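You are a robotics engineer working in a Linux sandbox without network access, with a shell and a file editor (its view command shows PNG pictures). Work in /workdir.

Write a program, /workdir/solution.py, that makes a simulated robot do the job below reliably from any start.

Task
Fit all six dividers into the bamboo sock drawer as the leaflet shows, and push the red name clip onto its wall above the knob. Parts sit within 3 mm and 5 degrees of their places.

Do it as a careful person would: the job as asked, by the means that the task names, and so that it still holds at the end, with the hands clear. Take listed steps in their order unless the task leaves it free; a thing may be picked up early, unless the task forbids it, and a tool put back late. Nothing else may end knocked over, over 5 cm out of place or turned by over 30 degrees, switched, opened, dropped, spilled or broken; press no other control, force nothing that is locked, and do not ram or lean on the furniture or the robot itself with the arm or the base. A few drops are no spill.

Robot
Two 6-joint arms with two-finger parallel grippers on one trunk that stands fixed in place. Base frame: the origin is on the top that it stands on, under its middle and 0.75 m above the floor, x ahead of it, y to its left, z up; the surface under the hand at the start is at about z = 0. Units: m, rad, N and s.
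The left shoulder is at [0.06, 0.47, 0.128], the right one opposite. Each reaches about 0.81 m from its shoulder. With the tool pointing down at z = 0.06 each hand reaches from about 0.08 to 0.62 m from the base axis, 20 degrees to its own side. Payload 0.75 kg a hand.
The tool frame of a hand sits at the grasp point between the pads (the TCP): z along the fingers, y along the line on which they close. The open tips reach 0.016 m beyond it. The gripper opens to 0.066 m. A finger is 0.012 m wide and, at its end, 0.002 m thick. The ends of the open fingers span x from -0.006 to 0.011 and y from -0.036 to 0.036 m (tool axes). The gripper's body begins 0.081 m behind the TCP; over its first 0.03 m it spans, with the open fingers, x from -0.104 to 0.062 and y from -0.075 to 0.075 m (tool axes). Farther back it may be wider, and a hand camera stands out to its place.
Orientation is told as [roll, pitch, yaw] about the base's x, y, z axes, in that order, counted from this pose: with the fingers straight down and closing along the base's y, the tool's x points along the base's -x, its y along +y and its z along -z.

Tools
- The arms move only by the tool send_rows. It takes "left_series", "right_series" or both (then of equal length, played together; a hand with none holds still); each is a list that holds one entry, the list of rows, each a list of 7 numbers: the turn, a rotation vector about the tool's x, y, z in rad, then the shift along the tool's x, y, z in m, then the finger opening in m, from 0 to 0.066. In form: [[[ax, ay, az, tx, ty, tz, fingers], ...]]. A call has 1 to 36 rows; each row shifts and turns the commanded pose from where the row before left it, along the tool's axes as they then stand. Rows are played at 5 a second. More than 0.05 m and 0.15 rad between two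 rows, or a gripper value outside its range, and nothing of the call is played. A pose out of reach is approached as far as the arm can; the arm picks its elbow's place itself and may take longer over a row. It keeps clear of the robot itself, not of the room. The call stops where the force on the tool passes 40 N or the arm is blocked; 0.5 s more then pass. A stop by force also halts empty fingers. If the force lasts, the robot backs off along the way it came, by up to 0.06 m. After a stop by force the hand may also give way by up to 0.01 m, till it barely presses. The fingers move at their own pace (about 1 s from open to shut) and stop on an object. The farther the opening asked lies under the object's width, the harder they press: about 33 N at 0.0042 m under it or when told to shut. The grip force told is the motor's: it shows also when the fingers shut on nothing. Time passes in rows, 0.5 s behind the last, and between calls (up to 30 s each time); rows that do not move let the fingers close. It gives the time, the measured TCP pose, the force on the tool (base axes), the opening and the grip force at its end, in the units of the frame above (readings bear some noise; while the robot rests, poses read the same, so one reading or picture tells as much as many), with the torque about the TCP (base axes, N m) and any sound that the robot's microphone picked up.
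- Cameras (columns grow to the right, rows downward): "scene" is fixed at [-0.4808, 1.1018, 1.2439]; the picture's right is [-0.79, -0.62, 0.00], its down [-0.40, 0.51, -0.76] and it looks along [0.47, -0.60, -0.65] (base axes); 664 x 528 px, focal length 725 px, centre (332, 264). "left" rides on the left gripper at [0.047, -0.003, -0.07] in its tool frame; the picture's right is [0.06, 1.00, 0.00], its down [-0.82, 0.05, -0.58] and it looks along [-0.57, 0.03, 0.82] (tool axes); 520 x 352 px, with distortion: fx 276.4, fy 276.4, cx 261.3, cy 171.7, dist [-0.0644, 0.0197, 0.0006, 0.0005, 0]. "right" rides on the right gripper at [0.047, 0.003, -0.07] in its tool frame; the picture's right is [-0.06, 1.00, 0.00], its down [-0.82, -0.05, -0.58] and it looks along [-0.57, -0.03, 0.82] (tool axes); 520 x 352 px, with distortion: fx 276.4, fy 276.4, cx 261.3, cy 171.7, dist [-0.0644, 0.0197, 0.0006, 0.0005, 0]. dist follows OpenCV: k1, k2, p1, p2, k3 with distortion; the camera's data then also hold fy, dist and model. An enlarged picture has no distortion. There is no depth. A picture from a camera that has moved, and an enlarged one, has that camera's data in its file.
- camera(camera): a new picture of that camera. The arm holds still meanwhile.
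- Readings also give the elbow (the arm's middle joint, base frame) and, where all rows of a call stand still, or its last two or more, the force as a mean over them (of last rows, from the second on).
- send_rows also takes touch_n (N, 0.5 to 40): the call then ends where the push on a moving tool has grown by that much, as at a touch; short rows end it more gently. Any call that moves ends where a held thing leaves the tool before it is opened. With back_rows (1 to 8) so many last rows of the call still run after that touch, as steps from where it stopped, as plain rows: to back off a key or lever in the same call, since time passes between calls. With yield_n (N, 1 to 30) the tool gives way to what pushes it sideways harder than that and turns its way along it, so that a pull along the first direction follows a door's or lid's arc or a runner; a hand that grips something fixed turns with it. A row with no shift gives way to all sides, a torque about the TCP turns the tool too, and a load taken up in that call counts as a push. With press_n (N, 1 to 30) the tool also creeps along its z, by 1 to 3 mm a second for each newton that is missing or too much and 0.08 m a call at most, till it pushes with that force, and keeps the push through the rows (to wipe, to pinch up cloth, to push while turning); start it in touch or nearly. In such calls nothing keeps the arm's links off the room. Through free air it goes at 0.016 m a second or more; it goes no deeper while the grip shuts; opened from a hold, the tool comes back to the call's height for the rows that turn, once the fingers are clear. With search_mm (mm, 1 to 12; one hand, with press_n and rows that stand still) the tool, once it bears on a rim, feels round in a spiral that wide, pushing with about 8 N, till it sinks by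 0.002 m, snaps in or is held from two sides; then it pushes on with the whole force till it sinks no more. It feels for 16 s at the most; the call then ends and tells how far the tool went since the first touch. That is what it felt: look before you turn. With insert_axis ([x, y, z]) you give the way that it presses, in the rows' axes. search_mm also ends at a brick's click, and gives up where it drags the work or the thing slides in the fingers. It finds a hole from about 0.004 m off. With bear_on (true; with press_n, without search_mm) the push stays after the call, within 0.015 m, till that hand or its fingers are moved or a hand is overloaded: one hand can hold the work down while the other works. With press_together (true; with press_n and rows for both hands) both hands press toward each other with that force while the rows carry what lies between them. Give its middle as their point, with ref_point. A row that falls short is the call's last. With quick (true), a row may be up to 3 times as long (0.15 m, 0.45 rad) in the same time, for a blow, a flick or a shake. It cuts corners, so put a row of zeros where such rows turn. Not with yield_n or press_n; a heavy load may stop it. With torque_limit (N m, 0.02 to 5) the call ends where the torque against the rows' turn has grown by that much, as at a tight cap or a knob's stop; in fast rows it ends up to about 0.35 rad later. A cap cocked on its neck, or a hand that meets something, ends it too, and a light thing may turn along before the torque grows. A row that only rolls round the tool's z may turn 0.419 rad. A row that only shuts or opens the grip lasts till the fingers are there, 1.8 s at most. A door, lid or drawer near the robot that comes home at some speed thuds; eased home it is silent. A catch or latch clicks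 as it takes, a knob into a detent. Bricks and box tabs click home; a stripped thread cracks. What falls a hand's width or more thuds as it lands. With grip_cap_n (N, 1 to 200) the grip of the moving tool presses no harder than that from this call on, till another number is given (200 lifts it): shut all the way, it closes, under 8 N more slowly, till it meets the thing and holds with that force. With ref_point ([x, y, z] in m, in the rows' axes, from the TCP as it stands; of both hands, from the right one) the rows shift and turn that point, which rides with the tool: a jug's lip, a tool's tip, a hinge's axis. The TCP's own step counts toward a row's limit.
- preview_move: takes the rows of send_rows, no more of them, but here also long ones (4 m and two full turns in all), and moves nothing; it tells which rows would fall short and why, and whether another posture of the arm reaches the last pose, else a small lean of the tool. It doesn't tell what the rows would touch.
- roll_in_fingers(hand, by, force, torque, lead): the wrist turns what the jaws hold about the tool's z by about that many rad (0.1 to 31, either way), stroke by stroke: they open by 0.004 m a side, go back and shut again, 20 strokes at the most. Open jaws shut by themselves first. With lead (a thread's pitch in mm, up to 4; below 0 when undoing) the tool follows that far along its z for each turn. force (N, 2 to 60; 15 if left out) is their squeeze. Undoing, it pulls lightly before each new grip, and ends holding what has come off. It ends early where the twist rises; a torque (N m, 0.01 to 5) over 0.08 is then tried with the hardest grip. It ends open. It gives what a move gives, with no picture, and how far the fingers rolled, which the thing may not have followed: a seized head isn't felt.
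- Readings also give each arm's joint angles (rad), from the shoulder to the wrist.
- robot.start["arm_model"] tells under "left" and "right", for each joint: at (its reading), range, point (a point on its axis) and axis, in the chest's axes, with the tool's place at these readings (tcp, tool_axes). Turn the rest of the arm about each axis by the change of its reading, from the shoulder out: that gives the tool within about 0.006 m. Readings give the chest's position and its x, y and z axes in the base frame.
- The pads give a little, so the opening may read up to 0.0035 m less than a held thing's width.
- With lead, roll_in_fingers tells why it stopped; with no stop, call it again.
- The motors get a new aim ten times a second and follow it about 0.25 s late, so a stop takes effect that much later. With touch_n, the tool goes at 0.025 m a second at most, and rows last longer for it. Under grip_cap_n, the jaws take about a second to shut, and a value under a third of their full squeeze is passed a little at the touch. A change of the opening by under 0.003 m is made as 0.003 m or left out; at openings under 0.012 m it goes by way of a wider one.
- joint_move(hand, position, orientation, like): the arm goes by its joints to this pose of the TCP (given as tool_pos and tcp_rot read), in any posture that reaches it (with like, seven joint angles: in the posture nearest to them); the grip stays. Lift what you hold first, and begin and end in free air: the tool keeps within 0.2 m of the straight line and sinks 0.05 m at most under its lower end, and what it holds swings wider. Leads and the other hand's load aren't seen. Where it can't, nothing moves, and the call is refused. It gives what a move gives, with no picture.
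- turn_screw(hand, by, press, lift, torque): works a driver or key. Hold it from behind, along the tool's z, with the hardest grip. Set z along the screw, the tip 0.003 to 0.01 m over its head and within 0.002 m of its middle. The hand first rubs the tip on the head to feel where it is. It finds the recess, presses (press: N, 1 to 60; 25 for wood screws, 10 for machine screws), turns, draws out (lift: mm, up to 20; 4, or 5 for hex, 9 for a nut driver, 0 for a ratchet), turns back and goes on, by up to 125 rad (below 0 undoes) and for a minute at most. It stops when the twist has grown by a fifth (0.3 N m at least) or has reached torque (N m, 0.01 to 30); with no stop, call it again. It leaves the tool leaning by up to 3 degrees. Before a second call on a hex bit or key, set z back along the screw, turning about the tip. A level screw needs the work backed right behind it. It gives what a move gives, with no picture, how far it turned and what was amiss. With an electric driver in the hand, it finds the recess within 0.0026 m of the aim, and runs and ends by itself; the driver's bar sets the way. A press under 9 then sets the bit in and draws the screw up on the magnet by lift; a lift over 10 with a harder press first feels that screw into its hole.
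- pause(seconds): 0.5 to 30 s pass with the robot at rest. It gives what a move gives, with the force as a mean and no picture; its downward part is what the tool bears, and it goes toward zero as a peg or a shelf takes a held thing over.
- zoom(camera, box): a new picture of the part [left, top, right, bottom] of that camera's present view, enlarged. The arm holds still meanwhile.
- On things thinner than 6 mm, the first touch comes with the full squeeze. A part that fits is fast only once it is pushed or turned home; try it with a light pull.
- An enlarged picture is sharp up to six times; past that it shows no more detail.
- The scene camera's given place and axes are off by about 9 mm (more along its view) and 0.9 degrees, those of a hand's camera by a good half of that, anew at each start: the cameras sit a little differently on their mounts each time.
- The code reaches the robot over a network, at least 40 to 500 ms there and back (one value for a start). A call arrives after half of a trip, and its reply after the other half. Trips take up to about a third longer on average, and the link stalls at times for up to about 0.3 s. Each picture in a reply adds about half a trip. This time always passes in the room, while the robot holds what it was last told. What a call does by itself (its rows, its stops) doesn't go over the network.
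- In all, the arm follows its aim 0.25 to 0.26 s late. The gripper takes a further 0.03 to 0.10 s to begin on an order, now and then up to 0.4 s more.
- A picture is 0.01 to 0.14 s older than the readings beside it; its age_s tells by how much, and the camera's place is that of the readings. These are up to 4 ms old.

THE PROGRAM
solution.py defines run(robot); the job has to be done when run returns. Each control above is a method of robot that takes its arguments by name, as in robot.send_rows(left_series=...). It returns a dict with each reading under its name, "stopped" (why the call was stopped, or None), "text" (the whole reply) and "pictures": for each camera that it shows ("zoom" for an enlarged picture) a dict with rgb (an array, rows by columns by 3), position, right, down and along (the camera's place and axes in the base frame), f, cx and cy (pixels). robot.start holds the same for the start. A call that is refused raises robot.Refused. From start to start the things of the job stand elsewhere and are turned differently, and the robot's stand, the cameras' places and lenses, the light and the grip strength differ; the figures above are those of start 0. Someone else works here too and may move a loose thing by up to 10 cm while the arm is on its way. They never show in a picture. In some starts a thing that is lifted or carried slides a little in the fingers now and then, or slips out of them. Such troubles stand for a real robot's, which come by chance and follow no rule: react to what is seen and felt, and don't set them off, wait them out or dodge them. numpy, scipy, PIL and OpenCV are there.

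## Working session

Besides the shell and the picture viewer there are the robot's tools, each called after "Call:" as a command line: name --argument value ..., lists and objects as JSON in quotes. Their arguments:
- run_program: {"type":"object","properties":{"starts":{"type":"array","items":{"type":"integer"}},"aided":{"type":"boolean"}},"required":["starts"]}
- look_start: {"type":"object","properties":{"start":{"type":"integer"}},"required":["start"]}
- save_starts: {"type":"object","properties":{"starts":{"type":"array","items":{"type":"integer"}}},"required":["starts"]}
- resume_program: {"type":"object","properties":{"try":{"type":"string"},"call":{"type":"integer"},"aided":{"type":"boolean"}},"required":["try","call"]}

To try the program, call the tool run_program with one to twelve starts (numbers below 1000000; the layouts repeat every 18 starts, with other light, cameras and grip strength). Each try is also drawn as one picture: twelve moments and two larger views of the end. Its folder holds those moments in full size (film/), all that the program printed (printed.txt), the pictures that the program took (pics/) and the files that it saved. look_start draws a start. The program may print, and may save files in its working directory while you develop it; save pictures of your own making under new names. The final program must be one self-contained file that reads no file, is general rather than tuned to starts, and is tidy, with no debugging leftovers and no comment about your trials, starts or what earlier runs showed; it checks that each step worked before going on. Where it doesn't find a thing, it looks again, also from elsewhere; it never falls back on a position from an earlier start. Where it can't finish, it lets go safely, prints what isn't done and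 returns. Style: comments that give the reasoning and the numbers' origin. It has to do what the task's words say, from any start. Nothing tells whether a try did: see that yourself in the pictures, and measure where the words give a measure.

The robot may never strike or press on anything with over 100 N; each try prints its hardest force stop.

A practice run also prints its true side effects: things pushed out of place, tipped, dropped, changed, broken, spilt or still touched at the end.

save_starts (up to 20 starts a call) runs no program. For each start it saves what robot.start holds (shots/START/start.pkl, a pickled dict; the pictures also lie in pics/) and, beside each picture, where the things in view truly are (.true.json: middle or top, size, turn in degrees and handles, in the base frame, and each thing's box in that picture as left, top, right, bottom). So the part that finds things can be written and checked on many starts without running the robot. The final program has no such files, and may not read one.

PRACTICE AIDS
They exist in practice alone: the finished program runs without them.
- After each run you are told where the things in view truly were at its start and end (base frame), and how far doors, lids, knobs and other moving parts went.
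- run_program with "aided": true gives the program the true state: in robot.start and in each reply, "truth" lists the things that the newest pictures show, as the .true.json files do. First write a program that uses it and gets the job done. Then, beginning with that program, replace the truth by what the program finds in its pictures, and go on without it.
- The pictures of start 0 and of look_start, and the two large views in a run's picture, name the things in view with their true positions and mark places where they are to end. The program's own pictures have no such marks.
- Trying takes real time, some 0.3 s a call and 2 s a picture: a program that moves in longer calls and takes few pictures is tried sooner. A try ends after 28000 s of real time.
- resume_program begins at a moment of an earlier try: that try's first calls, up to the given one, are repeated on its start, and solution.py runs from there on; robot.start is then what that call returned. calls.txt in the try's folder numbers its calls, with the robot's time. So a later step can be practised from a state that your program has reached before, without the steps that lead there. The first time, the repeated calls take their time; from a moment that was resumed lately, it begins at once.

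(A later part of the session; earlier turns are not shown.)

```bash
cd /workdir && cat src/p3_vision.py
```

```text
# ---------------------------------------------------------------------------------------------
# Fitting outlines to pictures
# ---------------------------------------------------------------------------------------------

class Outline:
    """Edge points as a view should show them.

    owner: index of the body; axis: the body's axis along which the edge runs; points: in the
    base frame; normals: across the edge in the picture; change: the step in shade along them;
    crease: whether two faces merely meet there, which a shadow can make invisible.
    """

    def __init__(self, owner, axis, points, pixels, normals, change, crease):
        self.owner, self.axis, self.points, self.pixels = owner, axis, points, pixels
        self.normals, self.change, self.crease = normals, change, crease
        self.contrast = np.linalg.norm(change, axis=1)


def agreement(step, size):
    """A step along the expected change of shade, discounted where the whole step (of that size)
    points elsewhere: fully up to 45 degrees off, not at all from 73 degrees on."""
    return np.maximum(step, 0) * np.clip((step / (size + 1e-6) - 0.3) / 0.4, 0, 1)


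FULL_EDGE = 0.35  # an edge with this share of the typical contrast counts in full


class View:
    """A picture, its camera's pose (T) and the doubt about that. The camera's own hand (in the
    camera's axes) and the other parts of the robot hide some of the things."""

    def __init__(self, picture, T, doubt, others=(), hand=None):
        self.lens, self.f, self.others, self.hand = picture, picture['f'], list(others), hand
        self.rgb = np.ascontiguousarray(picture['rgb'], np.uint8)
        self.soft = cv2.GaussianBlur(self.rgb.astype(np.float32), (0, 0), 0.7)
        self.size = np.array(self.rgb.shape[1::-1])
        self.T, self.expected, self.doubt = T, T, doubt
        self.slopes, self.maps = {}, {}

    def screens(self):
        return self.others + ([Body(self.hand.shape, self.T @ self.hand.T)] if self.hand else [])

    def pixels(self, local):
        """Pixels of points given in the camera's axes; whole numbers are pixel middles."""
        lens, depth = self.lens, np.maximum(local[..., 2], 1e-3)
        x, y = np.clip(local[..., 0] / depth, -3, 3), np.clip(local[..., 1] / depth, -3, 3)
        if lens.get('dist') is not None:
            k1, k2, p1, p2, k3 = map(float, lens['dist'])
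            r2 = x * x + y * y
            k = 1 + r2 * (k1 + r2 * (k2 + r2 * k3))
            x, y = (x * k + 2 * p1 * x * y + p2 * (r2 + 2 * x * x),
                    y * k + p1 * (r2 + 2 * y * y) + 2 * p2 * x * y)
        return np.stack([self.f * x + lens['cx'] - 0.5,
                         lens.get('fy', self.f) * y + lens['cy'] - 0.5], -1)

    def project(self, points):
        return self.pixels(apply(inverse(self.T), points))

    def rays(self, pixels):
        lens = self.lens
        K = np.array([[self.f, 0, lens['cx'] - 0.5], [0, lens.get('fy', self.f), lens['cy'] - 0.5],
                      [0, 0, 1]])
        dist = None if lens.get('dist') is None else np.array(lens['dist'], float)
        flat = cv2.undistortPoints(np.array(pixels, float).reshape(-1, 1, 2), K, dist)[:, 0]
        return np.c_[flat, np.ones(len(flat))] @ self.T[:3, :3].T

    def on_level(self, pixels, z):
        """Where the pixels' rays meet the level z (far off for rays that never do)."""
        rays = self.rays(pixels)
        return self.T[:3, 3] + rays * ((z - self.T[2, 3]) / np.minimum(rays[:, 2], -1e-3))[:, None]

    def shows(self, pixels, margin=3):
        return ((pixels > margin) & (pixels < self.size - 1 - margin)).all(-1)

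    def colours(self, pixels):
        pixels = np.float32(pixels)
        return cv2.remap(self.soft, pixels[..., 0], pixels[..., 1], cv2.INTER_LINEAR,
                         borderMode=cv2.BORDER_REPLICATE)

    def outline(self, bodies, world, spacing=4, whole=False):
        """The bodies' edge points that nothing in the world hides, spacing pixels apart."""
        eye, found = self.T[:3, 3], []
        for owner, body in enumerate(bodies):
            shape = body.shape
            points = apply(body.T, shape.points)
            pixels = self.project(points)
            i = np.flatnonzero(((points - eye) @ self.T[:3, 2] > 0.02)
                               & self.shows(pixels, -300 if whole else 3))
            tangents = shape.tangents[i] @ body.T[:3, :3].T
            along = self.project(points[i] + tangents * MM) - pixels[i]
            pitch = np.linalg.norm(along, axis=1) + 1e-6
            keep = ((shape.rank[i] % np.ceil(spacing / pitch).astype(int) == 0)
                    & (pitch * shape.count[i] > 1.5))
            i = i[keep]
            found.append((np.full(len(i), owner), shape.axis[i], points[i], pixels[i],
                          tangents[keep], along[keep]))
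        owner, axis, points, pixels, tangents, along = map(np.concatenate, zip(*found))
        # Rays about a pixel to either side of each point tell which two faces meet there.
        rays = points - eye
        distance = np.linalg.norm(rays, axis=1)
        aside = unit(np.cross(rays, tangents)) * (1.2 * distance / self.f)[:, None]
        normals = unit(along) @ [[0, 1], [-1, 0]]
        normals *= np.sign(((self.project(points + aside) - pixels) * normals).sum(1))[:, None]
        met = cast(eye, np.r_[rays, rays + aside, rays - aside], world + self.screens())
        depth, material, sideward = (a.reshape(3, -1) for a in met)
        change = SHADES[material[1], sideward[1]] - SHADES[material[2], sideward[2]]
        keep = (((1 - depth[0]) * distance < 0.7 * MM) & ((1 - depth.min(0)) * distance < 15 * MM)
                & (np.linalg.norm(change, axis=1) > 0.2) & (material != MATERIAL['dark']).all(0))
        level = (np.minimum(depth[1:], 2).max(0) - 1) * self.f < 8
        crease = (material[1] == material[2]) | (level & (sideward[1] != sideward[2]))
        return Outline(*(a[keep] for a in (owner, axis, points, pixels, normals, change, crease)))

    def match(self, outline, reach):
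        """For each point: how far along its normal the picture's edge is, and a weight (0 to 1)."""
        steps = np.arange(-reach - 2, reach + 2.01, 0.5)
        pixels = outline.pixels[:, None] + steps[:, None] * outline.normals[:, None]
        along = (outline.normals @ [[0, 1], [-1, 0]])[:, None]
        rgb = sum(self.colours(pixels + k * along) for k in (-1.2, 0, 1.2)) / 3
        shades, steps = shade(rgb), steps[2:-2]
        change = shades[:, 4:] - shades[:, :-4]
        strength = agreement((change * unit(outline.change)[:, None]).sum(-1),
                             np.linalg.norm(change, axis=-1))
        # The slope of a logarithm peaks on an edge's dark side; times the brightness it doesn't.
        slope = strength * ((rgb[:, 4:] + rgb[:, :-4]).mean(-1) / 2 + 12)
        merit = np.minimum(strength / (FULL_EDGE * outline.contrast[:, None]), 1) + 0.1 * strength
        peak = ((slope[:, 1:-1] >= slope[:, :-2]) & (slope[:, 1:-1] > slope[:, 2:])
                & (strength[:, 1:-1] > 0.045))  # above the cameras' grain
        score = peak * merit[:, 1:-1] * np.exp(-0.5 * (steps[1:-1] / reach) ** 2)
        row, best = np.arange(len(score)), score.argmax(1) + 1
        a, b, c = (slope[row, best + k] for k in (-1, 0, 1))
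        gap = steps[best] + 0.25 * (a - c) / np.minimum(a - 2 * b + c, -1e-6)
        weight = np.where(score.max(1) > 0, np.minimum(merit[row, best], 1), 0)
        return np.where(weight > 0, gap, 0), weight

    def edge_map(self, change, sector, slack):
        """How well an edge of this change and direction (16 sectors) shows near each pixel."""
        key = (*change, sector, slack)
        if key not in self.maps:
            if not self.slopes:
                down, right = (2 * g for g in np.gradient(shade(self.soft), axis=(0, 1)))
                for k in range(8):
                    g = right * float(np.cos(k * np.pi / 8)) + down * float(np.sin(k * np.pi / 8))
                    self.slopes[k] = g, np.sqrt(np.einsum('ijk,ijk->ij', g, g))
            way = unit(change)[None] * (1 if sector < 8 else -1)
            across, size = self.slopes[sector % 8]
            along = cv2.transform(self.slopes[(sector + 4) % 8][0], way)
            strength = agreement(cv2.transform(across, way), size) - np.abs(along) - 0.02
            merit = np.uint8(255 * np.clip(strength / (FULL_EDGE * np.linalg.norm(change)), 0, 1))
            disc = cv2.getStructuringElement(cv2.MORPH_ELLIPSE, (2 * slack + 1, 2 * slack + 1))
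            self.maps[key] = cv2.GaussianBlur(cv2.dilate(merit, disc), (0, 0), 0.6 * slack)
        return self.maps[key]

    def rate(self, outline, moves, slack):
        """For each of many moves (poses, applied in the base frame): how well the outline would
        lie on edges after it, give or take slack pixels. What leaves the picture counts a fifth."""
        moves = np.float32(inverse(self.T) @ moves)
        sectors = np.round(np.arctan2(*outline.normals.T[::-1]) * 8 / np.pi).astype(int) % 16
        # Up to 40 points for each axis, or the long edges would drown the ends and slots.
        groups = [np.flatnonzero(outline.axis == k) for k in range(3)]
        chosen = np.concatenate([group[::len(group) // 40 + 1] for group in groups])
        total = np.zeros(len(moves))
        if len(sectors):
            local = moves[:, :3] @ np.float32(np.c_[outline.points[chosen], np.ones(len(chosen))]).T
            pixels = np.round(self.pixels(local.transpose(2, 0, 1))).astype(int)
            inside, pixels = self.shows(pixels, 0), np.clip(pixels, 0, self.size - 1)
            for i, shown, at in zip(chosen, inside, pixels):
                merit = self.edge_map(outline.change[i], sectors[i], slack)[at[:, 1], at[:, 0]]
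                total += np.where(shown, merit / 255, 0.2)
        return total / max(len(chosen), 1)


class Fit:
    """Moves cameras and bodies till the bodies' outlines lie on the pictures' edges.

    beliefs: for each body that may move, (body, parent, pose, doubt): it is expected at that
    pose, relative to the parent if there is one, with these six standard deviations along and
    about its own axes. reaches: how many pixels far edges are sought, round by round.
    """

    def __init__(self, views, bodies, world, beliefs=(), reaches=(6, 4, 3, 2, 2), cameras=True):
        self.views, self.bodies = views, bodies
        beliefs = list(beliefs) + [(v, None, v.expected, v.doubt) for v in views if cameras]
        self.slots = {b[0]: slice(6 * i, 6 * i + 6) for i, b in enumerate(beliefs)}
        for reach in reaches:
            J, gap, weight = self.edge_rows(world, reach)
            B, miss = self.belief_rows(beliefs)
            step = np.zeros(J.shape[1])
            for scale in np.geomspace(reach, max(reach / 4, 0.5), 6):  # Geman-McClure weights
                trust = weight / (1 + ((gap - J @ step) / scale) ** 2) ** 2
                self.information = J.T @ (trust[:, None] * J) + B.T @ B
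                step = np.linalg.solve(self.information, J.T @ (trust * gap) - B.T @ miss)
            for thing, slot in self.slots.items():
                thing.T = nudge(thing.T, step[slot])
        self.hits = weight * (np.abs(gap - J @ step) < 1)

    def edge_rows(self, world, reach):
        rows = []
        for v, view in enumerate(self.views):
            outline = view.outline(self.bodies, world)
            points, n = outline.points, len(outline.points)
            gap, weight = view.match(outline, reach) if n else np.zeros((2, 0))
            across = np.stack([((view.project(points + 1e-5 * axis) - outline.pixels)
                                * outline.normals).sum(1) / 1e-5 for axis in np.eye(3)], 1)
            J = np.zeros((n, 6 * len(self.slots)))
            movers = [(view, np.ones(n, bool), -1)]
            movers += [(body, outline.owner == i, 1) for i, body in enumerate(self.bodies)]
            for thing, own, sign in movers:
                if thing in self.slots:
                    lever = np.cross(points[own] - thing.T[:3, 3], across[own])
                    J[own, self.slots[thing]] = sign * np.c_[across[own], lever]
            rows.append((J, gap, weight, outline.owner, outline.axis, outline.crease, np.full(n, v)))
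        J, gap, weight, *labels = map(np.concatenate, zip(*rows))
        self.owner, self.axis, self.crease, self.seen_in = labels
        return J, gap, weight

    def belief_rows(self, beliefs):
        B, miss = np.zeros((6 * len(beliefs),) * 2), np.zeros(6 * len(beliefs))
        for thing, parent, T, doubt in beliefs:
            T = T if parent is None else parent.T @ T
            scale = np.kron(np.eye(2), T[:3, :3].T) / np.array(doubt)[:, None]
            slot = self.slots[thing]
            B[slot, slot], miss[slot] = scale, scale @ offset(thing.T, T)
            if parent in self.slots:
                carried = np.eye(6)
                carried[:3, 3:] = np.cross(T[:3, 3] - parent.T[:3, 3], np.eye(3))
                B[slot, self.slots[parent]] = -scale @ carried
        return B, miss

    def tally(self, body=None, view=None):
        """How many edge points were found, and how many expected, for each axis of the bodies."""
        counts = np.where(self.crease, 0.35 + 0.65 * self.hits, 1)
        if body is not None:
            counts *= self.owner == self.bodies.index(body)
        if view is not None:
            counts *= self.seen_in == self.views.index(view)
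        return [np.bincount(self.axis, weights, 3) for weights in (counts * self.hits, counts)]

    def share(self, body=None, view=None):
        """The share of the expected edges that were found: over 0.7 if right, under 0.55 if not.

        The root lets short edges count, and a few points alone can't reach a high share.
        """
        found, expected = self.tally(body, view)
        return (found / np.maximum(np.sqrt(expected), 1)).sum() / max(np.sqrt(expected).sum(), 9)

    def evidence(self, body=None):
        """To rank rival poses: a pose gains nothing by having most of its edges hidden."""
        return (self.share(body) - 0.45) * np.sqrt(self.tally(body)[1]).sum()

    def covariance(self, thing):
        """Of one thing's pose, with all else taken as known."""
        return np.linalg.inv(self.information[self.slots[thing], self.slots[thing]])


def doubt(metres, radians):
    return [metres] * 3 + [radians] * 3


def standing(metres, radians):
    """The doubt about a thing that stands upright on a level."""
    return [metres, metres, 0.1 * MM, 0.0005, 0.0005, radians]


def distinct(scores, places, apart, count):
    """Indices of the best scores whose places (rows of numbers) lie apart."""
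    scores, chosen = np.array(scores, float), []
    while len(chosen) < count and scores.max(initial=0) > 0:
        chosen.append(scores.argmax())
        scores[np.abs(places - places[chosen[-1]]).max(1) < apart] = 0
    return chosen


def orient(view, bodies, world, reach):
    """Finds the pose of a camera that may be turned by reach (rad) from where it was expected."""
    outline, turns = view.outline(bodies, world, spacing=8), span(reach, 4 / view.f)
    steps = np.array(list(itertools.product(turns, turns, span(reach, 0.025),
                                            span(reach / 8, 0.01))))
    poses = np.array([view.T @ pose(matrix(s[:3]), (0, 0, s[3])) for s in steps])
    scores = view.rate(outline, view.T @ np.linalg.inv(poses), slack=2)
    results = []
    for T in [view.T] + list(poses[distinct(scores, steps[:, :2], 6 / view.f, 3)]):
        view.T = T
        results.append((Fit([view], bodies, world, reaches=(8, 5, 3, 2, 2)), view.T))
    fit, view.T = max(results, key=lambda result: result[0].share())
    return fit


def straight_edges(view, hues, z, shortest, longest, where):
    """Straight edges beside such hues, taken to lie level at z: (middle, direction, length)."""
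    if not hasattr(view, 'segments'):
        detector, shades = cv2.createLineSegmentDetector(), shade(view.soft)
        planes = [cv2.cvtColor(view.rgb, cv2.COLOR_RGB2GRAY),
                  np.uint8(np.clip(100 + 70 * (shades[..., 1] + shades[..., 2]), 0, 255))]
        found = [detector.detect(plane)[0] for plane in planes]
        view.segments = np.concatenate([np.zeros((1, 1, 4))] + [f for f in found if f is not None])
    a, b = view.segments[..., :2], view.segments[..., 2:]
    beside = (a + b) / 2 + unit(b - a) @ [[0, 1], [-1, 0]] * [[-2], [2]]
    off_hue = np.linalg.norm(shade(view.colours(beside))[..., None, 1:] - hues, axis=-1).min((1, 2))
    ends = view.on_level(view.segments.reshape(-1, 2), z).reshape(-1, 2, 3)
    middle, along = ends.mean(1), ends[:, 1] - ends[:, 0]
    length, angle = np.linalg.norm(along, axis=1), np.arctan2(along[:, 1], along[:, 0])
    usable = ((length > shortest) & (length < longest) & where(middle, 0.55 * longest)
              & (off_hue < 0.35 + 0.2 * np.abs(hues).max()))
    places = np.c_[middle, length / 4]
    return [(middle[i], angle[i], length[i]) for i in distinct(length * usable, places, 3 * MM, 50)]


def candidates(view, shape, rests, world, where, count, slack=2):
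    """The likeliest poses of a shape, from the picture's straight edges.

    rests: (T, z, half) for each edge of the shape that may be the one seen: T puts that edge
    on the x axis, z is its height above the table and half is half its length.
    """
    poses, scores = [], []
    for rest, z, half in rests:
        edges = straight_edges(view, shape.hues, z, min(0.8 * half, 0.03), 2.2 * half, where)
        for middle, angle, length in edges:
            slides = np.array([turn(z=a) @ shift(x=x) for a in span(0.001 / length, 0.003 / half)
                               for x in span(max(half - length / 2, 0) + 4 * MM, 4 * MM)])
            for flip in (0, np.pi):
                frame = shift(*middle) @ turn(z=angle + flip)
                body = Body(shape, frame @ rest)
                outline = view.outline([body], world + [body], spacing=8, whole=True)
                if len(outline.points) >= 8:
                    slid = frame @ slides @ rest
                    rating = view.rate(outline, slid @ inverse(body.T), slack) * where(slid[:, :3, 3], 0)
                    poses.append(slid[rating.argmax()])
                    scores.append(rating.max())
    if not poses:
        return []
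    corners = np.array([apply(T, shape.corners) for T in poses])
    places = np.c_[corners.min(1), corners.max(1)]
    return [poses[i] for i in distinct(scores, places, 8 * MM, count) if scores[i] > 0.3]


def upright_rests(shape, half_length=None, half_width=None, ends=False):
    """The top edges of a shape that stands on the mat, as candidates wants them."""
    a, b = half_length or shape.half_length, half_width or shape.half_width
    rests = [(shift(y=b, z=-shape.height), MAT_Z + shape.height, a)]
    if ends:
        rests.append((shift(y=a, z=-shape.height) @ turn(z=np.pi / 2), MAT_Z + shape.height, b))
    return rests




# A finger's edges against the background, as its hand's camera sees them (tool frame, mm; y is
# counted from the pad): the far side, the tip and the near side.
FINGER_EDGES = np.array([[(-13.7, 3.39, -20), (-1.0, 0, 16)], [(0.0, 0, 16), (6.8, 0, 16)],
                         [(9.0, 1.53, 16), (16.1, 17.56, -20)]]) * MM


class FingerView(View):
    """A hand camera's picture of its own open fingers; T is the camera in the tool frame."""

    def outline(self, bodies=(), world=()):
        lines = [(edge + (0, WIDE / 2, 0)) * (1, s, 1) for s in (-1, 1) for edge in FINGER_EDGES]
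        runs = [np.linspace(a, b, int(np.linalg.norm(b - a) / MM))[1:-1] for a, b in lines]
        points = np.concatenate(runs)
        tangents = np.concatenate([np.gradient(run, axis=0) for run in runs])
        pixels, none = self.project(points), np.zeros(len(points), int)
        normals = unit(self.project(points + 0.1 * tangents) - pixels) @ [[0, -1], [1, 0]]
        return Outline(none, none, points, pixels, normals * np.sign(points[:, 1:2]),
                       np.tile([0.8, 0, 0], (len(points), 1)), none)


def camera_mount(pictures, nominal):
    """Where a hand camera truly sits, from its fingers. In the mean of pictures from many poses
    only they stay sharp. Mounts differ by up to 2 cm, but by only a fraction of a degree."""
    mean = np.mean([picture['rgb'] for picture in pictures], 0)
    view = FingerView(dict(pictures[0], rgb=mean), nominal, doubt(6 * MM, 0.004))
    steps = np.array(list(itertools.product(span(0.016, MM), span(0.016, MM), span(0.024, 2 * MM))))
    poses = np.array([nominal @ shift(*step) for step in steps])
    scores = view.rate(view.outline(), nominal @ np.linalg.inv(poses), slack=2)
    results = []
    for i in distinct(scores + 1e-3, steps, 3 * MM, 6):
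        view.T = poses[i]
        results.append((Fit([view], [], [], reaches=(6, 4, 3, 2, 2)).share(), view.T))
    return max(results, key=lambda result: result[0])
```

```bash
cd /workdir && cat src/p4_arm.py
```

```text
# ---------------------------------------------------------------------------------------------
# The arms
# ---------------------------------------------------------------------------------------------

WIDE = 0.066                                             # the gripper's full opening
DOWN = pose(np.diag([-1.0, 1.0, -1.0]))                  # the tool at zero roll, pitch and yaw
UPPER, FORE, HAND = np.array([0.0595, 0, 0.3]), 0.3, 0.1997  # link lengths, from the arm model
# The joints' ranges less a margin, which also keeps elbow and wrist from stretching out straight.
LOWEST = np.array([-2.6, -1.6, 0.42, -2.4, 0.22, -2.95])
HIGHEST = np.array([2.6, 1.17, 2.85, 2.4, 2.12, 2.95])
STIFFNESS = np.array([43, 265, 227, 10, 37, 10])  # N m / rad
LIGHT_JOINTS = [0, 3, 4, 5]  # these carry little weight and so move in fine steps


def hand_spheres(opening):
    """Spheres (x, y, z, radius) round the gripper, in its tool frame."""
    half = opening / 2 / MM
    spheres = [(47, 0, -80, 26), (-75, 0, -115, 42), (0, 0, -140, 50), (0, 0, -200, 50)]
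    spheres += [(0, y, -97, 32) for y in (-52, -18, 18, 52)]
    for x, y, z, radius in ((3, 1, 12, 5), (3, 3, 4, 9), (2, 6, -10, 14), (0, 9, -30, 20),
                            (0, 10, -58, 28)):
        spheres += [(x, s * (half + y), z, radius) for s in (-1, 1)]
    return np.array(spheres) * MM


class Arm:
    """One arm: its joints (q), its calibration, and moves that allow for its friction."""

    def __init__(self, robot, side):
        self.robot, self.side = robot, side
        self.shoulder = np.array([0.06, 0.47 if side == 'left' else -0.47, 0.1279])
        self.errors = np.zeros(16)  # joint offsets, sag, the base's place, the hand's pose
        self.bias = np.zeros(6)     # what the last look showed beyond these
        self.samples = []
        self.load = self.grip = None  # what it holds, and that thing's pose in the tool frame
        self.opening = WIDE
        self.read(robot.start)
        self.lens = robot.start['pictures'][side]
        self.mount = inverse(self.links(self.q)[2]) @ camera_pose(self.lens)
        self.take_up(robot.start)

    def read(self, reply):
        """Joint angles come in steps of 0.1 degree; the tool's pose, as read, refines them."""
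        q = np.delete(reply[self.side + '_joint angles'], 2)  # the third of the seven is fixed
        if self.side == 'left':
            q *= (-1, 1, 1, -1, 1, -1)
        T = tool_pose(*reply[self.side + '_tool_pos'], *reply[self.side + '_tcp_rot'])
        weights = 0.0005 / np.array(doubt(0.1 * MM, 0.0005))
        J = jacobian(lambda angles: self.links(angles)[2], q) * weights[:, None]
        miss = offset(T, self.links(q)[2]) * weights
        self.q = q + np.linalg.solve(J.T @ J + np.eye(6), J.T @ miss)
        self.width = reply[self.side + '_grip_width']

    def links(self, q):
        """The poses of upper arm, forearm and tool, as the motors have them."""
        upper = shift(*self.shoulder) @ turn(z=q[0]) @ turn(y=q[1])
        fore = upper @ pose(matrix((0, q[2], 0)), UPPER)
        wrist = fore @ pose(matrix((0, 0, q[3])) @ matrix((0, q[4], 0)), (0, 0, FORE))
        return upper, fore, wrist @ pose(matrix((0, 0, q[5])), (0, 0, HAND))

    def joints(self, T):
        """The inverse of links, with the elbow up and the wrist bent down."""
        wrist = T[:3, 3] - HAND * T[:3, 2] - self.shoulder
        far, upper, bend = np.linalg.norm(wrist), np.linalg.norm(UPPER), np.arctan2(*UPPER[::2])
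        rise, fold = np.arccos(np.clip([(upper ** 2 + far ** 2 - FORE ** 2) / (2 * upper * far),
                                        (far ** 2 - upper ** 2 - FORE ** 2) / (2 * upper * FORE)],
                                       -1, 1))
        q = [np.arctan2(wrist[1], wrist[0]), np.arccos(wrist[2] / far) - rise - bend, fold + bend]
        R = (matrix((0, 0, q[0])) @ matrix((0, q[1] + q[2], 0))).T @ T[:3, :3]
        return np.array(q + [np.arctan2(R[1, 2], R[0, 2]), np.arccos(np.clip(R[2, 2], -1, 1)),
                             np.arctan2(R[2, 1], -R[2, 0])])

    @staticmethod
    def reaches(q):
        """How far out the wrist is from the shoulder and from the elbow."""
        fore = FORE * np.sin(q[1] + q[2])
        return UPPER[0] * np.cos(q[1]) + UPPER[2] * np.sin(q[1]) + fore, fore

    def joint_errors(self, q):
        """True less read angles: offsets, and a sag of shoulder and elbow that grows with reach."""
        return self.errors[:6] + np.r_[0, self.errors[6:8] * self.reaches(q), 0, 0, 0]

    def ends(self):
        return shift(*self.errors[8:10]), pose(matrix(self.errors[13:]), self.errors[10:13])

    def true_links(self, q):
        base, hand = self.ends()
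        upper, fore, tool = self.links(q + self.joint_errors(q))
        return base @ upper, base @ fore, nudge(base @ tool @ hand, self.bias)

    def tool(self, q=None):
        """Where the fingers truly are."""
        return self.true_links(self.q if q is None else q)[2]

    def solve(self, T, margin=0.0):
        """The joint readings at which the fingers truly are at T; None if that is out of reach."""
        base, hand = self.ends()
        true = self.joints(inverse(base) @ nudge(T, -self.bias) @ inverse(hand))
        q = true - self.joint_errors(true - self.joint_errors(true))
        stretch = min(q[2], true[2]) > LOWEST[2] + 2 * margin
        return q if stretch and (q > LOWEST + margin).all() and (q < HIGHEST - margin).all() else None

    def calibrate(self):
        """Fits the errors to the camera poses that were measured: (q, pose, covariance)."""
        usual = np.r_[[0.04] * 6, 0.03, 0.03, 0.03, 0.03, [1.5 * MM] * 3, [0.006] * 3]
        unexplained = np.diag(np.square(doubt(0.8 * MM, 0.002)))
        scales = [np.linalg.cholesky(np.linalg.inv(c + unexplained)).T for *_, c in self.samples]
        self.bias = np.zeros(6)

        def misses(x):
            self.errors = x * usual
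            return np.concatenate([x] + [scale @ offset(self.tool(q) @ self.mount, T)
                                         for (q, T, _), scale in zip(self.samples, scales)])

        result = least_squares(misses, self.errors / usual, loss='soft_l1', f_scale=2, max_nfev=12)
        self.errors = result.x * usual

    def bodies(self, q=None):
        upper, fore, tool = self.true_links(self.q if q is None else q)
        return [Body(UPPER_ARM, upper), Body(FOREARM, fore), Body(hand_shape(self.width), tool)]

    def clearance(self, q, obstacles, opening=None, loaded=True):
        """How far the arm and what it holds are from the obstacles."""
        upper, fore, tool = self.true_links(q)
        hand = hand_spheres(self.width if opening is None else opening)
        limb = np.outer([0.06, 0.12, 0.18, 0.24, 0.3], (0, 0, 1))
        points = [apply(tool, hand[:, :3]), apply(upper, limb), apply(fore, limb - (0, 0, 0.06))]
        radii = [hand[:, 3], np.full(10, 0.05)]
        if loaded and self.load:
            points.append(apply(tool @ self.grip, self.load.shape.points[::12]))
            radii.append(np.zeros(len(points[-1])))
        points, radii = np.concatenate(points), np.concatenate(radii)
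        return min((body.distances(points) - radii).min() for body in obstacles)

    def friction(self, q):
        """Each joint's droop below its command, and the dead band round that (rad), as measured
        by comparing readings with commands. The shoulder's grow with the weight on it."""
        out = self.reaches(q)[0] - 0.45
        return (np.array([0, 22 + 58 * out, 5.5, 0, 0, 0]) * 1e-3,
                np.array([3.4, 18 + 27 * out, 9, 2.5, 4, 4.3]) * 1e-3)

    def send(self, commands, **options):
        """Plays joint commands as rows, 36 to a call."""
        for first in range(0, len(commands), 36):
            rows = []
            for command in commands[first:first + 36]:
                aim = self.links(command)[2]
                step, self.aim = inverse(self.aim) @ aim, aim
                rows.append([float(x) for x in (*rotvec(step[:3, :3]), *step[:3, 3], self.opening)])
            reply = self.robot.send_rows(**{self.side + '_series': [rows]}, **options)
            self.read(reply)
            if self.load:
                self.load.T = self.tool() @ self.grip
            if reply['stopped']:
                self.take_up(reply)
                raise Trouble(f'the {self.side} arm was stopped: {reply["stopped"]}')
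        return reply

    def take_up(self, reply):
        """Rows count from the commanded pose (aim), which no reading tells. At the start and
        after a stop, a joint move to the spot sets it."""
        self.aim = self.links(self.q - self.friction(self.q)[0])[2]
        angles = Rotation.from_matrix((self.aim @ DOWN)[:3, :3]).as_euler('xyz')
        self.read(self.robot.joint_move(hand=self.side, position=self.aim[:3, 3].tolist(),
                                        orientation=angles.tolist(),
                                        like=list(map(float, reply[self.side + '_joint angles']))))

    def follow(self, path):
        """Moves through joint positions. Each command leads its joint by the dead band; the last
        one lies in the band's middle, where the joint doesn't creep."""
        commands, way, anchor = [], np.zeros(6), self.q
        for i, q in enumerate(path):
            ahead = path[min(i + 2, len(path) - 1)]
            moving = np.abs(ahead - anchor) > 0.001
            way, anchor = np.where(moving, np.sign(ahead - anchor), way), np.where(moving, ahead, anchor)
            droop, band = self.friction(q)
            commands.append(q - droop + band * way)
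        return self.send(commands + [commands[-1]] * 2 + [q - droop])

    def sweep(self, stops, pace=1.0):
        """Moves by the joints through the stops, with a soft start and end."""
        dense = np.concatenate([np.linspace(a, b, 12) for a, b in zip([self.q] + stops, stops)])
        tools = [self.tool(q) for q in dense]
        rows = np.cumsum([0] + [rows_between(a, b) / pace for a, b in zip(tools, tools[1:])])
        at = ease(rows[-1]) * rows[-1]
        self.follow(list(np.transpose([np.interp(at, rows, joint) for joint in dense.T])))

    def line(self, goal, pace=0.4):
        """Moves the fingers straight to the goal."""
        start = self.tool()
        path = [self.solve(nudge(start, t * offset(goal, start)), margin=-0.04)
                for t in ease(rows_between(start, goal) / pace)]
        if any(q is None for q in path):
            raise Trouble(f'the {self.side} arm does not reach')
        self.follow(path)

    def trim(self, goal, point=np.eye(4), within=0.5 * MM):
        """Brings a point that rides with the tool exactly over its goal, at the right heading.

        Shoulder and elbow stick and slip by 2 mm, so they stay; the hand leans a little instead.
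        The heading counts as its effect 15 cm out, at a long divider's end.
        """
        weights = np.array([1, 1, 0, 0.03, 0.03, 0.15])
        for _ in range(5):
            J = jacobian(lambda q: self.tool(q) @ point, self.q)[:, LIGHT_JOINTS] * weights[:, None]
            miss, step = offset(goal @ point, self.tool() @ point) * weights, np.zeros(6)
            step[LIGHT_JOINTS] = np.linalg.solve(J.T @ J + 0.03 ** 2 * np.eye(4), J.T @ miss)
            if np.linalg.norm(miss[[0, 1, 5]]) < within:
                return
            droop, band = self.friction(self.q)
            command, way = self.joints(self.aim), np.sign(step)
            lead = np.clip((command + droop - self.q) * way, 0.7 * band, 2.5 * band)
            wanted = self.q - droop + lead * way + np.clip(step, -0.03, 0.03)
            self.send([np.where(np.abs(step) > 0.0005, wanted, command)])

    def push_down(self, force):
        """Presses straight down for a moment, by bending each joint's spring as that needs."""
        here = self.tool()
        sinks = -jacobian(self.tool, self.q)[2]
        rest, bend = self.q - self.friction(self.q)[0], force * sinks / STIFFNESS
        r = self.send([rest + t * bend for t in (0.2, 0.4, 0.6, 0.8, 1, 1, 1)])
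        log('push', force, r.get(self.side + '_mean force'), offset(self.tool(), here) / MM)
        self.send([self.q - self.friction(self.q)[0] + t * bend for t in (0.6, 0.3, 0)])

    def set_fingers(self, opening):
        self.opening = opening
        self.send([self.joints(self.aim)] * 2)


def jacobian(place, q):
    here = place(q)
    return np.transpose([offset(place(q + 1e-4 * axis), here) / 1e-4 for axis in np.eye(6)])


def tool_pose(x, y, z, roll, pitch, yaw):
    return shift(x, y, z) @ turn(z=yaw) @ turn(y=pitch) @ turn(x=roll) @ DOWN


def camera_pose(picture):
    u, _, v = np.linalg.svd(np.transpose([picture['right'], picture['down'], picture['along']]))
    return pose(u @ v, picture['position'])


def rows_between(a, b):
    """How many rows a move takes at 3 cm or 0.075 rad a row, which leaves room for the leads."""
    step = offset(a, b)
    return max(np.linalg.norm(step[:3]) / 0.03, np.linalg.norm(step[3:]) / 0.075)


def ease(rows):
    """Fractions of a way, row by row, with four rows to speed up and four to slow down."""
    speeds = np.convolve(np.ones(int(rows) + 1), np.ones(min(int(rows) + 1, 4)))
    return np.cumsum(speeds) / speeds.sum()
```

```bash
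cd /workdir && cat src/p5_bench.py
```

```text
# ---------------------------------------------------------------------------------------------
# Keeping track of what is where
# ---------------------------------------------------------------------------------------------

SURE = 0.58  # share of its edges from which a thing counts as seen

# Poses of both hands for the first look round: above all that stands on the board, and varied
# in every joint, so that the pictures calibrate the arms.
ROUND = [((0.22, 0.06, 0.20, -0.2, -0.3, 0.3), (0.33, -0.38, 0.20, 0.0, -0.4, 1.5)),
         ((0.44, 0.20, 0.23, 0.0, 0.0, 1.3), (0.33, -0.20, 0.19, 0.0, 0.1, -0.3)),
         ((0.37, 0.42, 0.28, 0.0, 0.1, 0.0), (0.22, -0.19, 0.16, 0.0, -0.6, 0.0)),
         ((0.49, 0.29, 0.21, 0.0, -0.1, -2.3), (0.25, -0.02, 0.20, 0.2, -0.4, 0.5)),
         ((0.36, 0.33, 0.22, 0.0, -0.4, -1.5), (0.30, -0.12, 0.24, 0.0, -0.5, 1.2)),
         ((0.22, 0.31, 0.18, 0.0, -0.4, -0.2), (0.47, -0.11, 0.20, 0.0, -0.5, 1.9))]


def anywhere(points, _):
    """Which points lie on the part of the table that the arms can work on."""
    return (np.abs(points[:, 0] - 0.38) < 0.3) & (np.abs(points[:, 1] - 0.1) < 0.6)


def near(T, reach):
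    return lambda points, more: np.linalg.norm(points[:, :2] - T[:2, 3], axis=1) < reach + more


def overlap(a, b):
    inside = a.shape.points[::5] * (0.98, 0.2, 0.9) + (0, 0, 3 * MM)
    return BOARD not in (a.shape, b.shape) and np.mean(b.distances(apply(a.T, inside)) < MM) > 0.04


def knob_vote(drawer, views, world):
    """Above zero if the knob is on the side where the drawer's pose has it, else below zero."""
    vote = 0.0
    for view, (sign, flip) in itertools.product(views, ((1, 0), (-1, np.pi))):
        T, eye = drawer.T @ turn(z=flip), view.T[:3, 3]
        points = apply(T, KNOB + [(0, 0, 0), (-0.04, 0, 0.01), (0.04, 0, 0.01)])
        pixels, ray = view.project(points), points[0] - eye
        size = 0.01 * view.f * abs(ray @ T[:3, 1]) / (ray @ ray)  # of the stem's foot, in pixels
        if (size > 2.5 and view.shows(pixels).all()
                and cast(eye, points - eye, world + view.screens())[0].min() > 1):
            knob, *wall = shade(view.colours(pixels[None])[0])
            difference = np.linalg.norm(wall - knob, axis=1).min()  # about 0.8 with a knob, else 0.1
            vote += sign * min(difference / 0.35 - 1, 1) * min(size / 6, 1)
    return vote


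class Bench:
    """The things on the table and the means to look at them."""

    def __init__(self, robot):
        self.robot = robot
        self.arms = [Arm(robot, 'left'), Arm(robot, 'right')]
        self.scene_lens = robot.start['pictures']['scene']
        self.scene_pose = camera_pose(self.scene_lens)
        self.board = self.drawer = None
        self.things = []
        self.seats = {}  # the fitted parts' poses in the drawer

    def holder(self, body):
        return next((arm for arm in self.arms if arm.load is body), None)

    def view(self, arm=None, points=None):
        """A new picture from an arm's camera (or else the scene's), enlarged round the points."""
        name, lens = (arm.side, arm.lens) if arm else ('scene', self.scene_lens)
        T = arm.tool() @ arm.mount if arm else self.scene_pose
        size = np.array(lens['rgb'].shape[1::-1])
        low, high = np.zeros(2), size
        if points is not None:
            pixels = np.clip(View(lens, T, None).project(points), 0, size)
            margin = 14 if arm else 8
            low, high = pixels.min(0) - margin, pixels.max(0) + margin
        part = max(((high - low) / size).max(), 1 / 3 if arm else 1 / 6)
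        if part < 0.85:
            corner = np.clip((low + high - part * size) / 2, 0, (1 - part) * size)
            box = np.r_[corner, corner + part * size].tolist()
            picture = self.robot.zoom(camera=name, box=box)['pictures']['zoom']
        else:
            picture = self.robot.camera(camera=name)['pictures'][name]
        view = View(picture, T, doubt(2 * MM, 0.005) if arm else doubt(0.2 * MM, 0.0002),
                    [body for each in self.arms if each is not arm for body in each.bodies()],
                    arm and Body(hand_shape(arm.width), inverse(arm.mount)))
        view.arm, view.q = arm, arm and arm.q
        return view

    def belief(self, body, views):
        """What is known about a body's pose before the pictures are looked at."""
        arm = self.holder(body)
        if arm:  # it may have slid between the pads, but not across them
            slide = [4 * MM, 0.6 * MM, 4 * MM, 0.015, 0.05, 0.015]
            own = next((view for view in views if view.arm is arm), None)
            if own:
                return body, own, inverse(arm.mount) @ arm.grip, slide
            return body, None, body.T, np.hypot(slide, doubt(2 * MM, 0.005))
        if body in self.seats:
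            play = [1.5 * MM, 0.5 * MM, 2 * MM, 0.02, 0.02, 0.005]
            return body, self.drawer, self.seats[body], play
        if body is self.drawer:
            return body, None, body.T, [4 * MM, 4 * MM, 0.3 * MM, 0.002, 0.002, 0.03]
        if body is self.board:
            return body, None, body.T, standing(2 * MM, 0.005)
        return body, None, body.T, [3 * MM, 3 * MM, 1 * MM, 0.03, 0.01, 0.05]

    def fit(self, views, reaches=(8, 5, 3, 2, 2)):
        """Fits everything to the views. What they don't show well stays where it was."""
        beliefs = [self.belief(body, views) for body in self.things]
        fit = Fit(views, list(self.things), self.things, beliefs, reaches)
        for body, parent, T, _ in beliefs:
            if fit.share(body) < SURE - 0.1:
                body.T = T if parent is None else parent.T @ T
        return fit

    def search(self, shape, views, others, where=anywhere, unsure=None, sources=None):
        """The best match of a shape among the others, wherever it stands: (share, body)."""
        if shape is BOARD:
            rests = upright_rests(shape, 0.428, 0.188, ends=True)
        else:
            rests = upright_rests(shape, ends=shape is DRAWER)
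        results = [(0.0, 0.0, None)]
        for view in sources or views:
            for T in candidates(view, shape, rests, others, where, 4):
                body = Body(shape, T)
                belief = (body, None, T, unsure or [0.01, 0.01, 1 * MM, 0.02, 0.005, 0.1])
                fit = Fit(views, [body], others + [body], [belief], (5, 3, 2, 2), cameras=False)
                if not any(overlap(body, other) for other in others):
                    results.append((fit.evidence(), fit.share(), body))
            _, share, body = max(results, key=lambda result: result[0])
            if share > 0.66:
                break
        return share, body

    def refind(self, body, views):
        """Looks for a body that is not quite, or not at all, where it was thought to be."""
        others, start = [thing for thing in self.things if thing is not body], body.T
        steps = np.array(list(itertools.product(span(0.02, 2 * MM), span(3 * MM, 3 * MM),
                                                span(0.02, 2 * MM), span(0.3, 0.02))))
        turns = {angle: start @ turn(y=angle) for angle in np.unique(steps[:, 3])}
        poses = np.array([turns[angle] for angle in steps[:, 3]])
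        poses[:, :3, 3] = apply(start, steps[:, :3])
        outlines = [view.outline([body], self.things) for view in views]
        scores = sum(view.rate(outline, poses @ inverse(start), slack=2) * len(outline.points) ** 0.5
                     for view, outline in zip(views, outlines))
        guesses = [start] + list(poses[distinct(scores, steps * (1, 1, 1, 0.1), 5 * MM, 4)])
        if not self.holder(body):
            found = self.search(body.shape, views, others, near(start, 0.16))[1]
            if found:
                guesses.append(found.T @ turn(z=np.pi * (found.T[:3, 0] @ start[:3, 0] < 0)))
        results = []
        for body.T in guesses:
            belief = (body, None, body.T, self.belief(body, [])[3])
            fit = Fit(views, [body], self.things, [belief], (5, 3, 2, 2), cameras=False)
            results.append((fit.evidence(), fit.share(), body.T))
        _, share, T = max(results, key=lambda result: result[0])
        log('refind', [round(r[1], 2) for r in results], offset(T, start) / MM)
        body.T = T if share > SURE - 0.1 else start
        self.note(body, views)

    def note(self, body, views):
        """Keeps a body's new pose relative to the hand or the drawer that it goes with."""
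        arm = self.holder(body)
        if arm:
            own = [view.T @ inverse(arm.mount) for view in views if view.arm is arm]
            arm.grip = inverse(own[0] if own else arm.tool()) @ body.T
        elif body in self.seats:
            self.seats[body] = inverse(self.drawer.T) @ body.T
        elif body is self.drawer:
            for part, seat in self.seats.items():
                part.T = body.T @ seat

    def look(self, targets, arms, points=None):
        """Measures the targets with the scene camera and these arms'; returns those not seen."""
        if points is None:
            points = np.concatenate([body.corners() for body in targets])
        views = [self.view(arm, points) for arm in [None, *arms]]
        before = [(body, body.T) for body in self.things]
        fit = self.fit(views)
        log('look', [round(fit.share(b), 2) for b in targets], [round(fit.share(view=v), 2) for v in views])
        lost = [body for body in targets if fit.share(body) < SURE + 0.1]
        if lost:
            for body, T in before:
                body.T = T
            resting = [body for body in self.things if not self.holder(body)]
            for view in views:
                view.T = view.expected
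                if view.arm and orient(view, resting, self.things, 0.02).share() < SURE - 0.1:
                    view.T = view.expected
            for body in lost:
                self.refind(body, views)
            fit = self.fit(views, (5, 3, 2, 2))
            log('again', [round(fit.share(b), 2) for b in targets], [round(fit.share(view=v), 2) for v in views])
        for body in self.things:
            if body is not self.drawer:
                self.note(body, views)
        for view in views[1:]:
            arm = view.arm
            arm.bias = np.zeros(6)
            arm.bias = offset(view.T @ inverse(arm.mount), arm.tool())
            log('  bias', arm.side, arm.bias / MM)
            if fit.share(view=view) > SURE:
                arm.samples = [s for s in arm.samples if np.abs(s[0] - arm.q).max() > 0.15]
                arm.samples.append((arm.q, view.T, fit.covariance(view)))
        show(self, views)
        return [body for body in targets if fit.share(body) < SURE]

    def overview(self):
        return self.view(None, list(itertools.product((0.15, 0.62), (-0.4, 0.62), (0, 0.08))))

    def map_table(self, overviews, closeups):
        """Finds everything and calibrates all cameras and both arms, from the first pictures."""
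        scene = without_arms(overviews)
        self.things = []
        for shape in (DRAWER, BOARD):  # that these lie level tells the camera's height and tilt
            where = near(self.things[0].T, 0.25) if self.things else anywhere
            share, body = self.search(shape, [scene], self.things, where, doubt(0.02, 0.02))
            if share < SURE - 0.1:
                raise Trouble('the board and the drawer are not to be seen')
            self.things.append(body)
            level = [(b, None, shift(*b.T[:2, 3], MAT_Z) @ turn(z=heading(b.T)), standing(0.1, 1))
                     for b in self.things]
            Fit([scene], self.things, self.things, level, (3, 3, 2))
        self.drawer, self.board = self.things
        missing = self.add_parts([SHORT] * 4 + [LONG] * 2, [scene], 0.66) + [CLIP]

        views = [scene]
        for arm in self.arms:
            own = [view for view in closeups if view.arm is arm]
            share, mount = camera_mount([view.lens for view in own], arm.mount)
            log('mount', arm.side, share, offset(mount, arm.mount) / MM)
            arm.mount, arm.samples = mount, []
            for view in own * 2:  # what can't be placed at first gets a second chance
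                if view not in views:
                    count = len(arm.samples)
                    view.T = view.expected = arm.tool(view.q) @ arm.mount
                    view.doubt, view.hand.T = doubt(0.02, 0.08), inverse(mount)
                    fit = orient(view, self.things, self.things, (0.15, 0.1, 0.05)[min(count, 2)])
                    log('orient', arm.side, fit.share(), offset(view.T, view.expected) / MM)
                    if fit.share() > SURE:
                        views.append(view)
                        arm.samples.append((view.q, view.T, fit.covariance(view)))
                        arm.calibrate()
            if len(arm.samples) < 4:
                raise Trouble(f'the {arm.side} camera does not find its bearings')
        self.fit(views, (4, 3, 2))
        missing = self.add_parts(missing, views, SURE - 0.1)
        fit = self.fit(views, (3, 2, 2))
        self.scene_pose = scene.T
        for arm in self.arms:
            arm.samples = [(v.q, v.T, fit.covariance(v)) for v in views if v.arm is arm]
            arm.calibrate()
        vote = knob_vote(self.drawer, views, self.things)
        log('knob', vote, 'shares', [round(fit.share(b), 2) for b in self.things])
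        if vote < 0:
            self.drawer.T = self.drawer.T @ turn(z=np.pi)
        self.survey_views = views
        return missing

    def add_parts(self, shapes, views, least):
        """Adds those of the shapes that show well enough, and returns the others."""
        missing = []
        for shape in shapes:
            share, body = (0, None) if shape in missing else self.search(shape, views, self.things)
            log('add', shape.half_length, share)
            if share > least:
                self.things.append(body)
            else:
                missing.append(shape)
        return missing


def without_arms(views):
    """One picture from several of the scene: each pixel from where the arms were farthest off."""
    gaps = []
    for view in views:
        free = np.ones(view.rgb.shape[:2], np.uint8)
        for body in view.others:
            cv2.fillConvexPoly(free, cv2.convexHull(np.int32(view.project(body.corners()))), 0)
        gaps.append(cv2.distanceTransform(free, cv2.DIST_L2, 3)
                    - cv2.distanceTransform(1 - free, cv2.DIST_L2, 3))
    # Among pictures with the arms well away, the latest wins.
    best = (np.minimum(gaps, 25) + 0.1 * np.arange(len(views))[:, None, None]).argmax(0)
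    rgb = np.take_along_axis(np.array([view.rgb for view in views]), best[None, ..., None], 0)[0]
    merged = View(dict(views[-1].lens, rgb=rgb), views[-1].T, doubt(0.012, 0.016))
    merged.arm = None
    return merged
```

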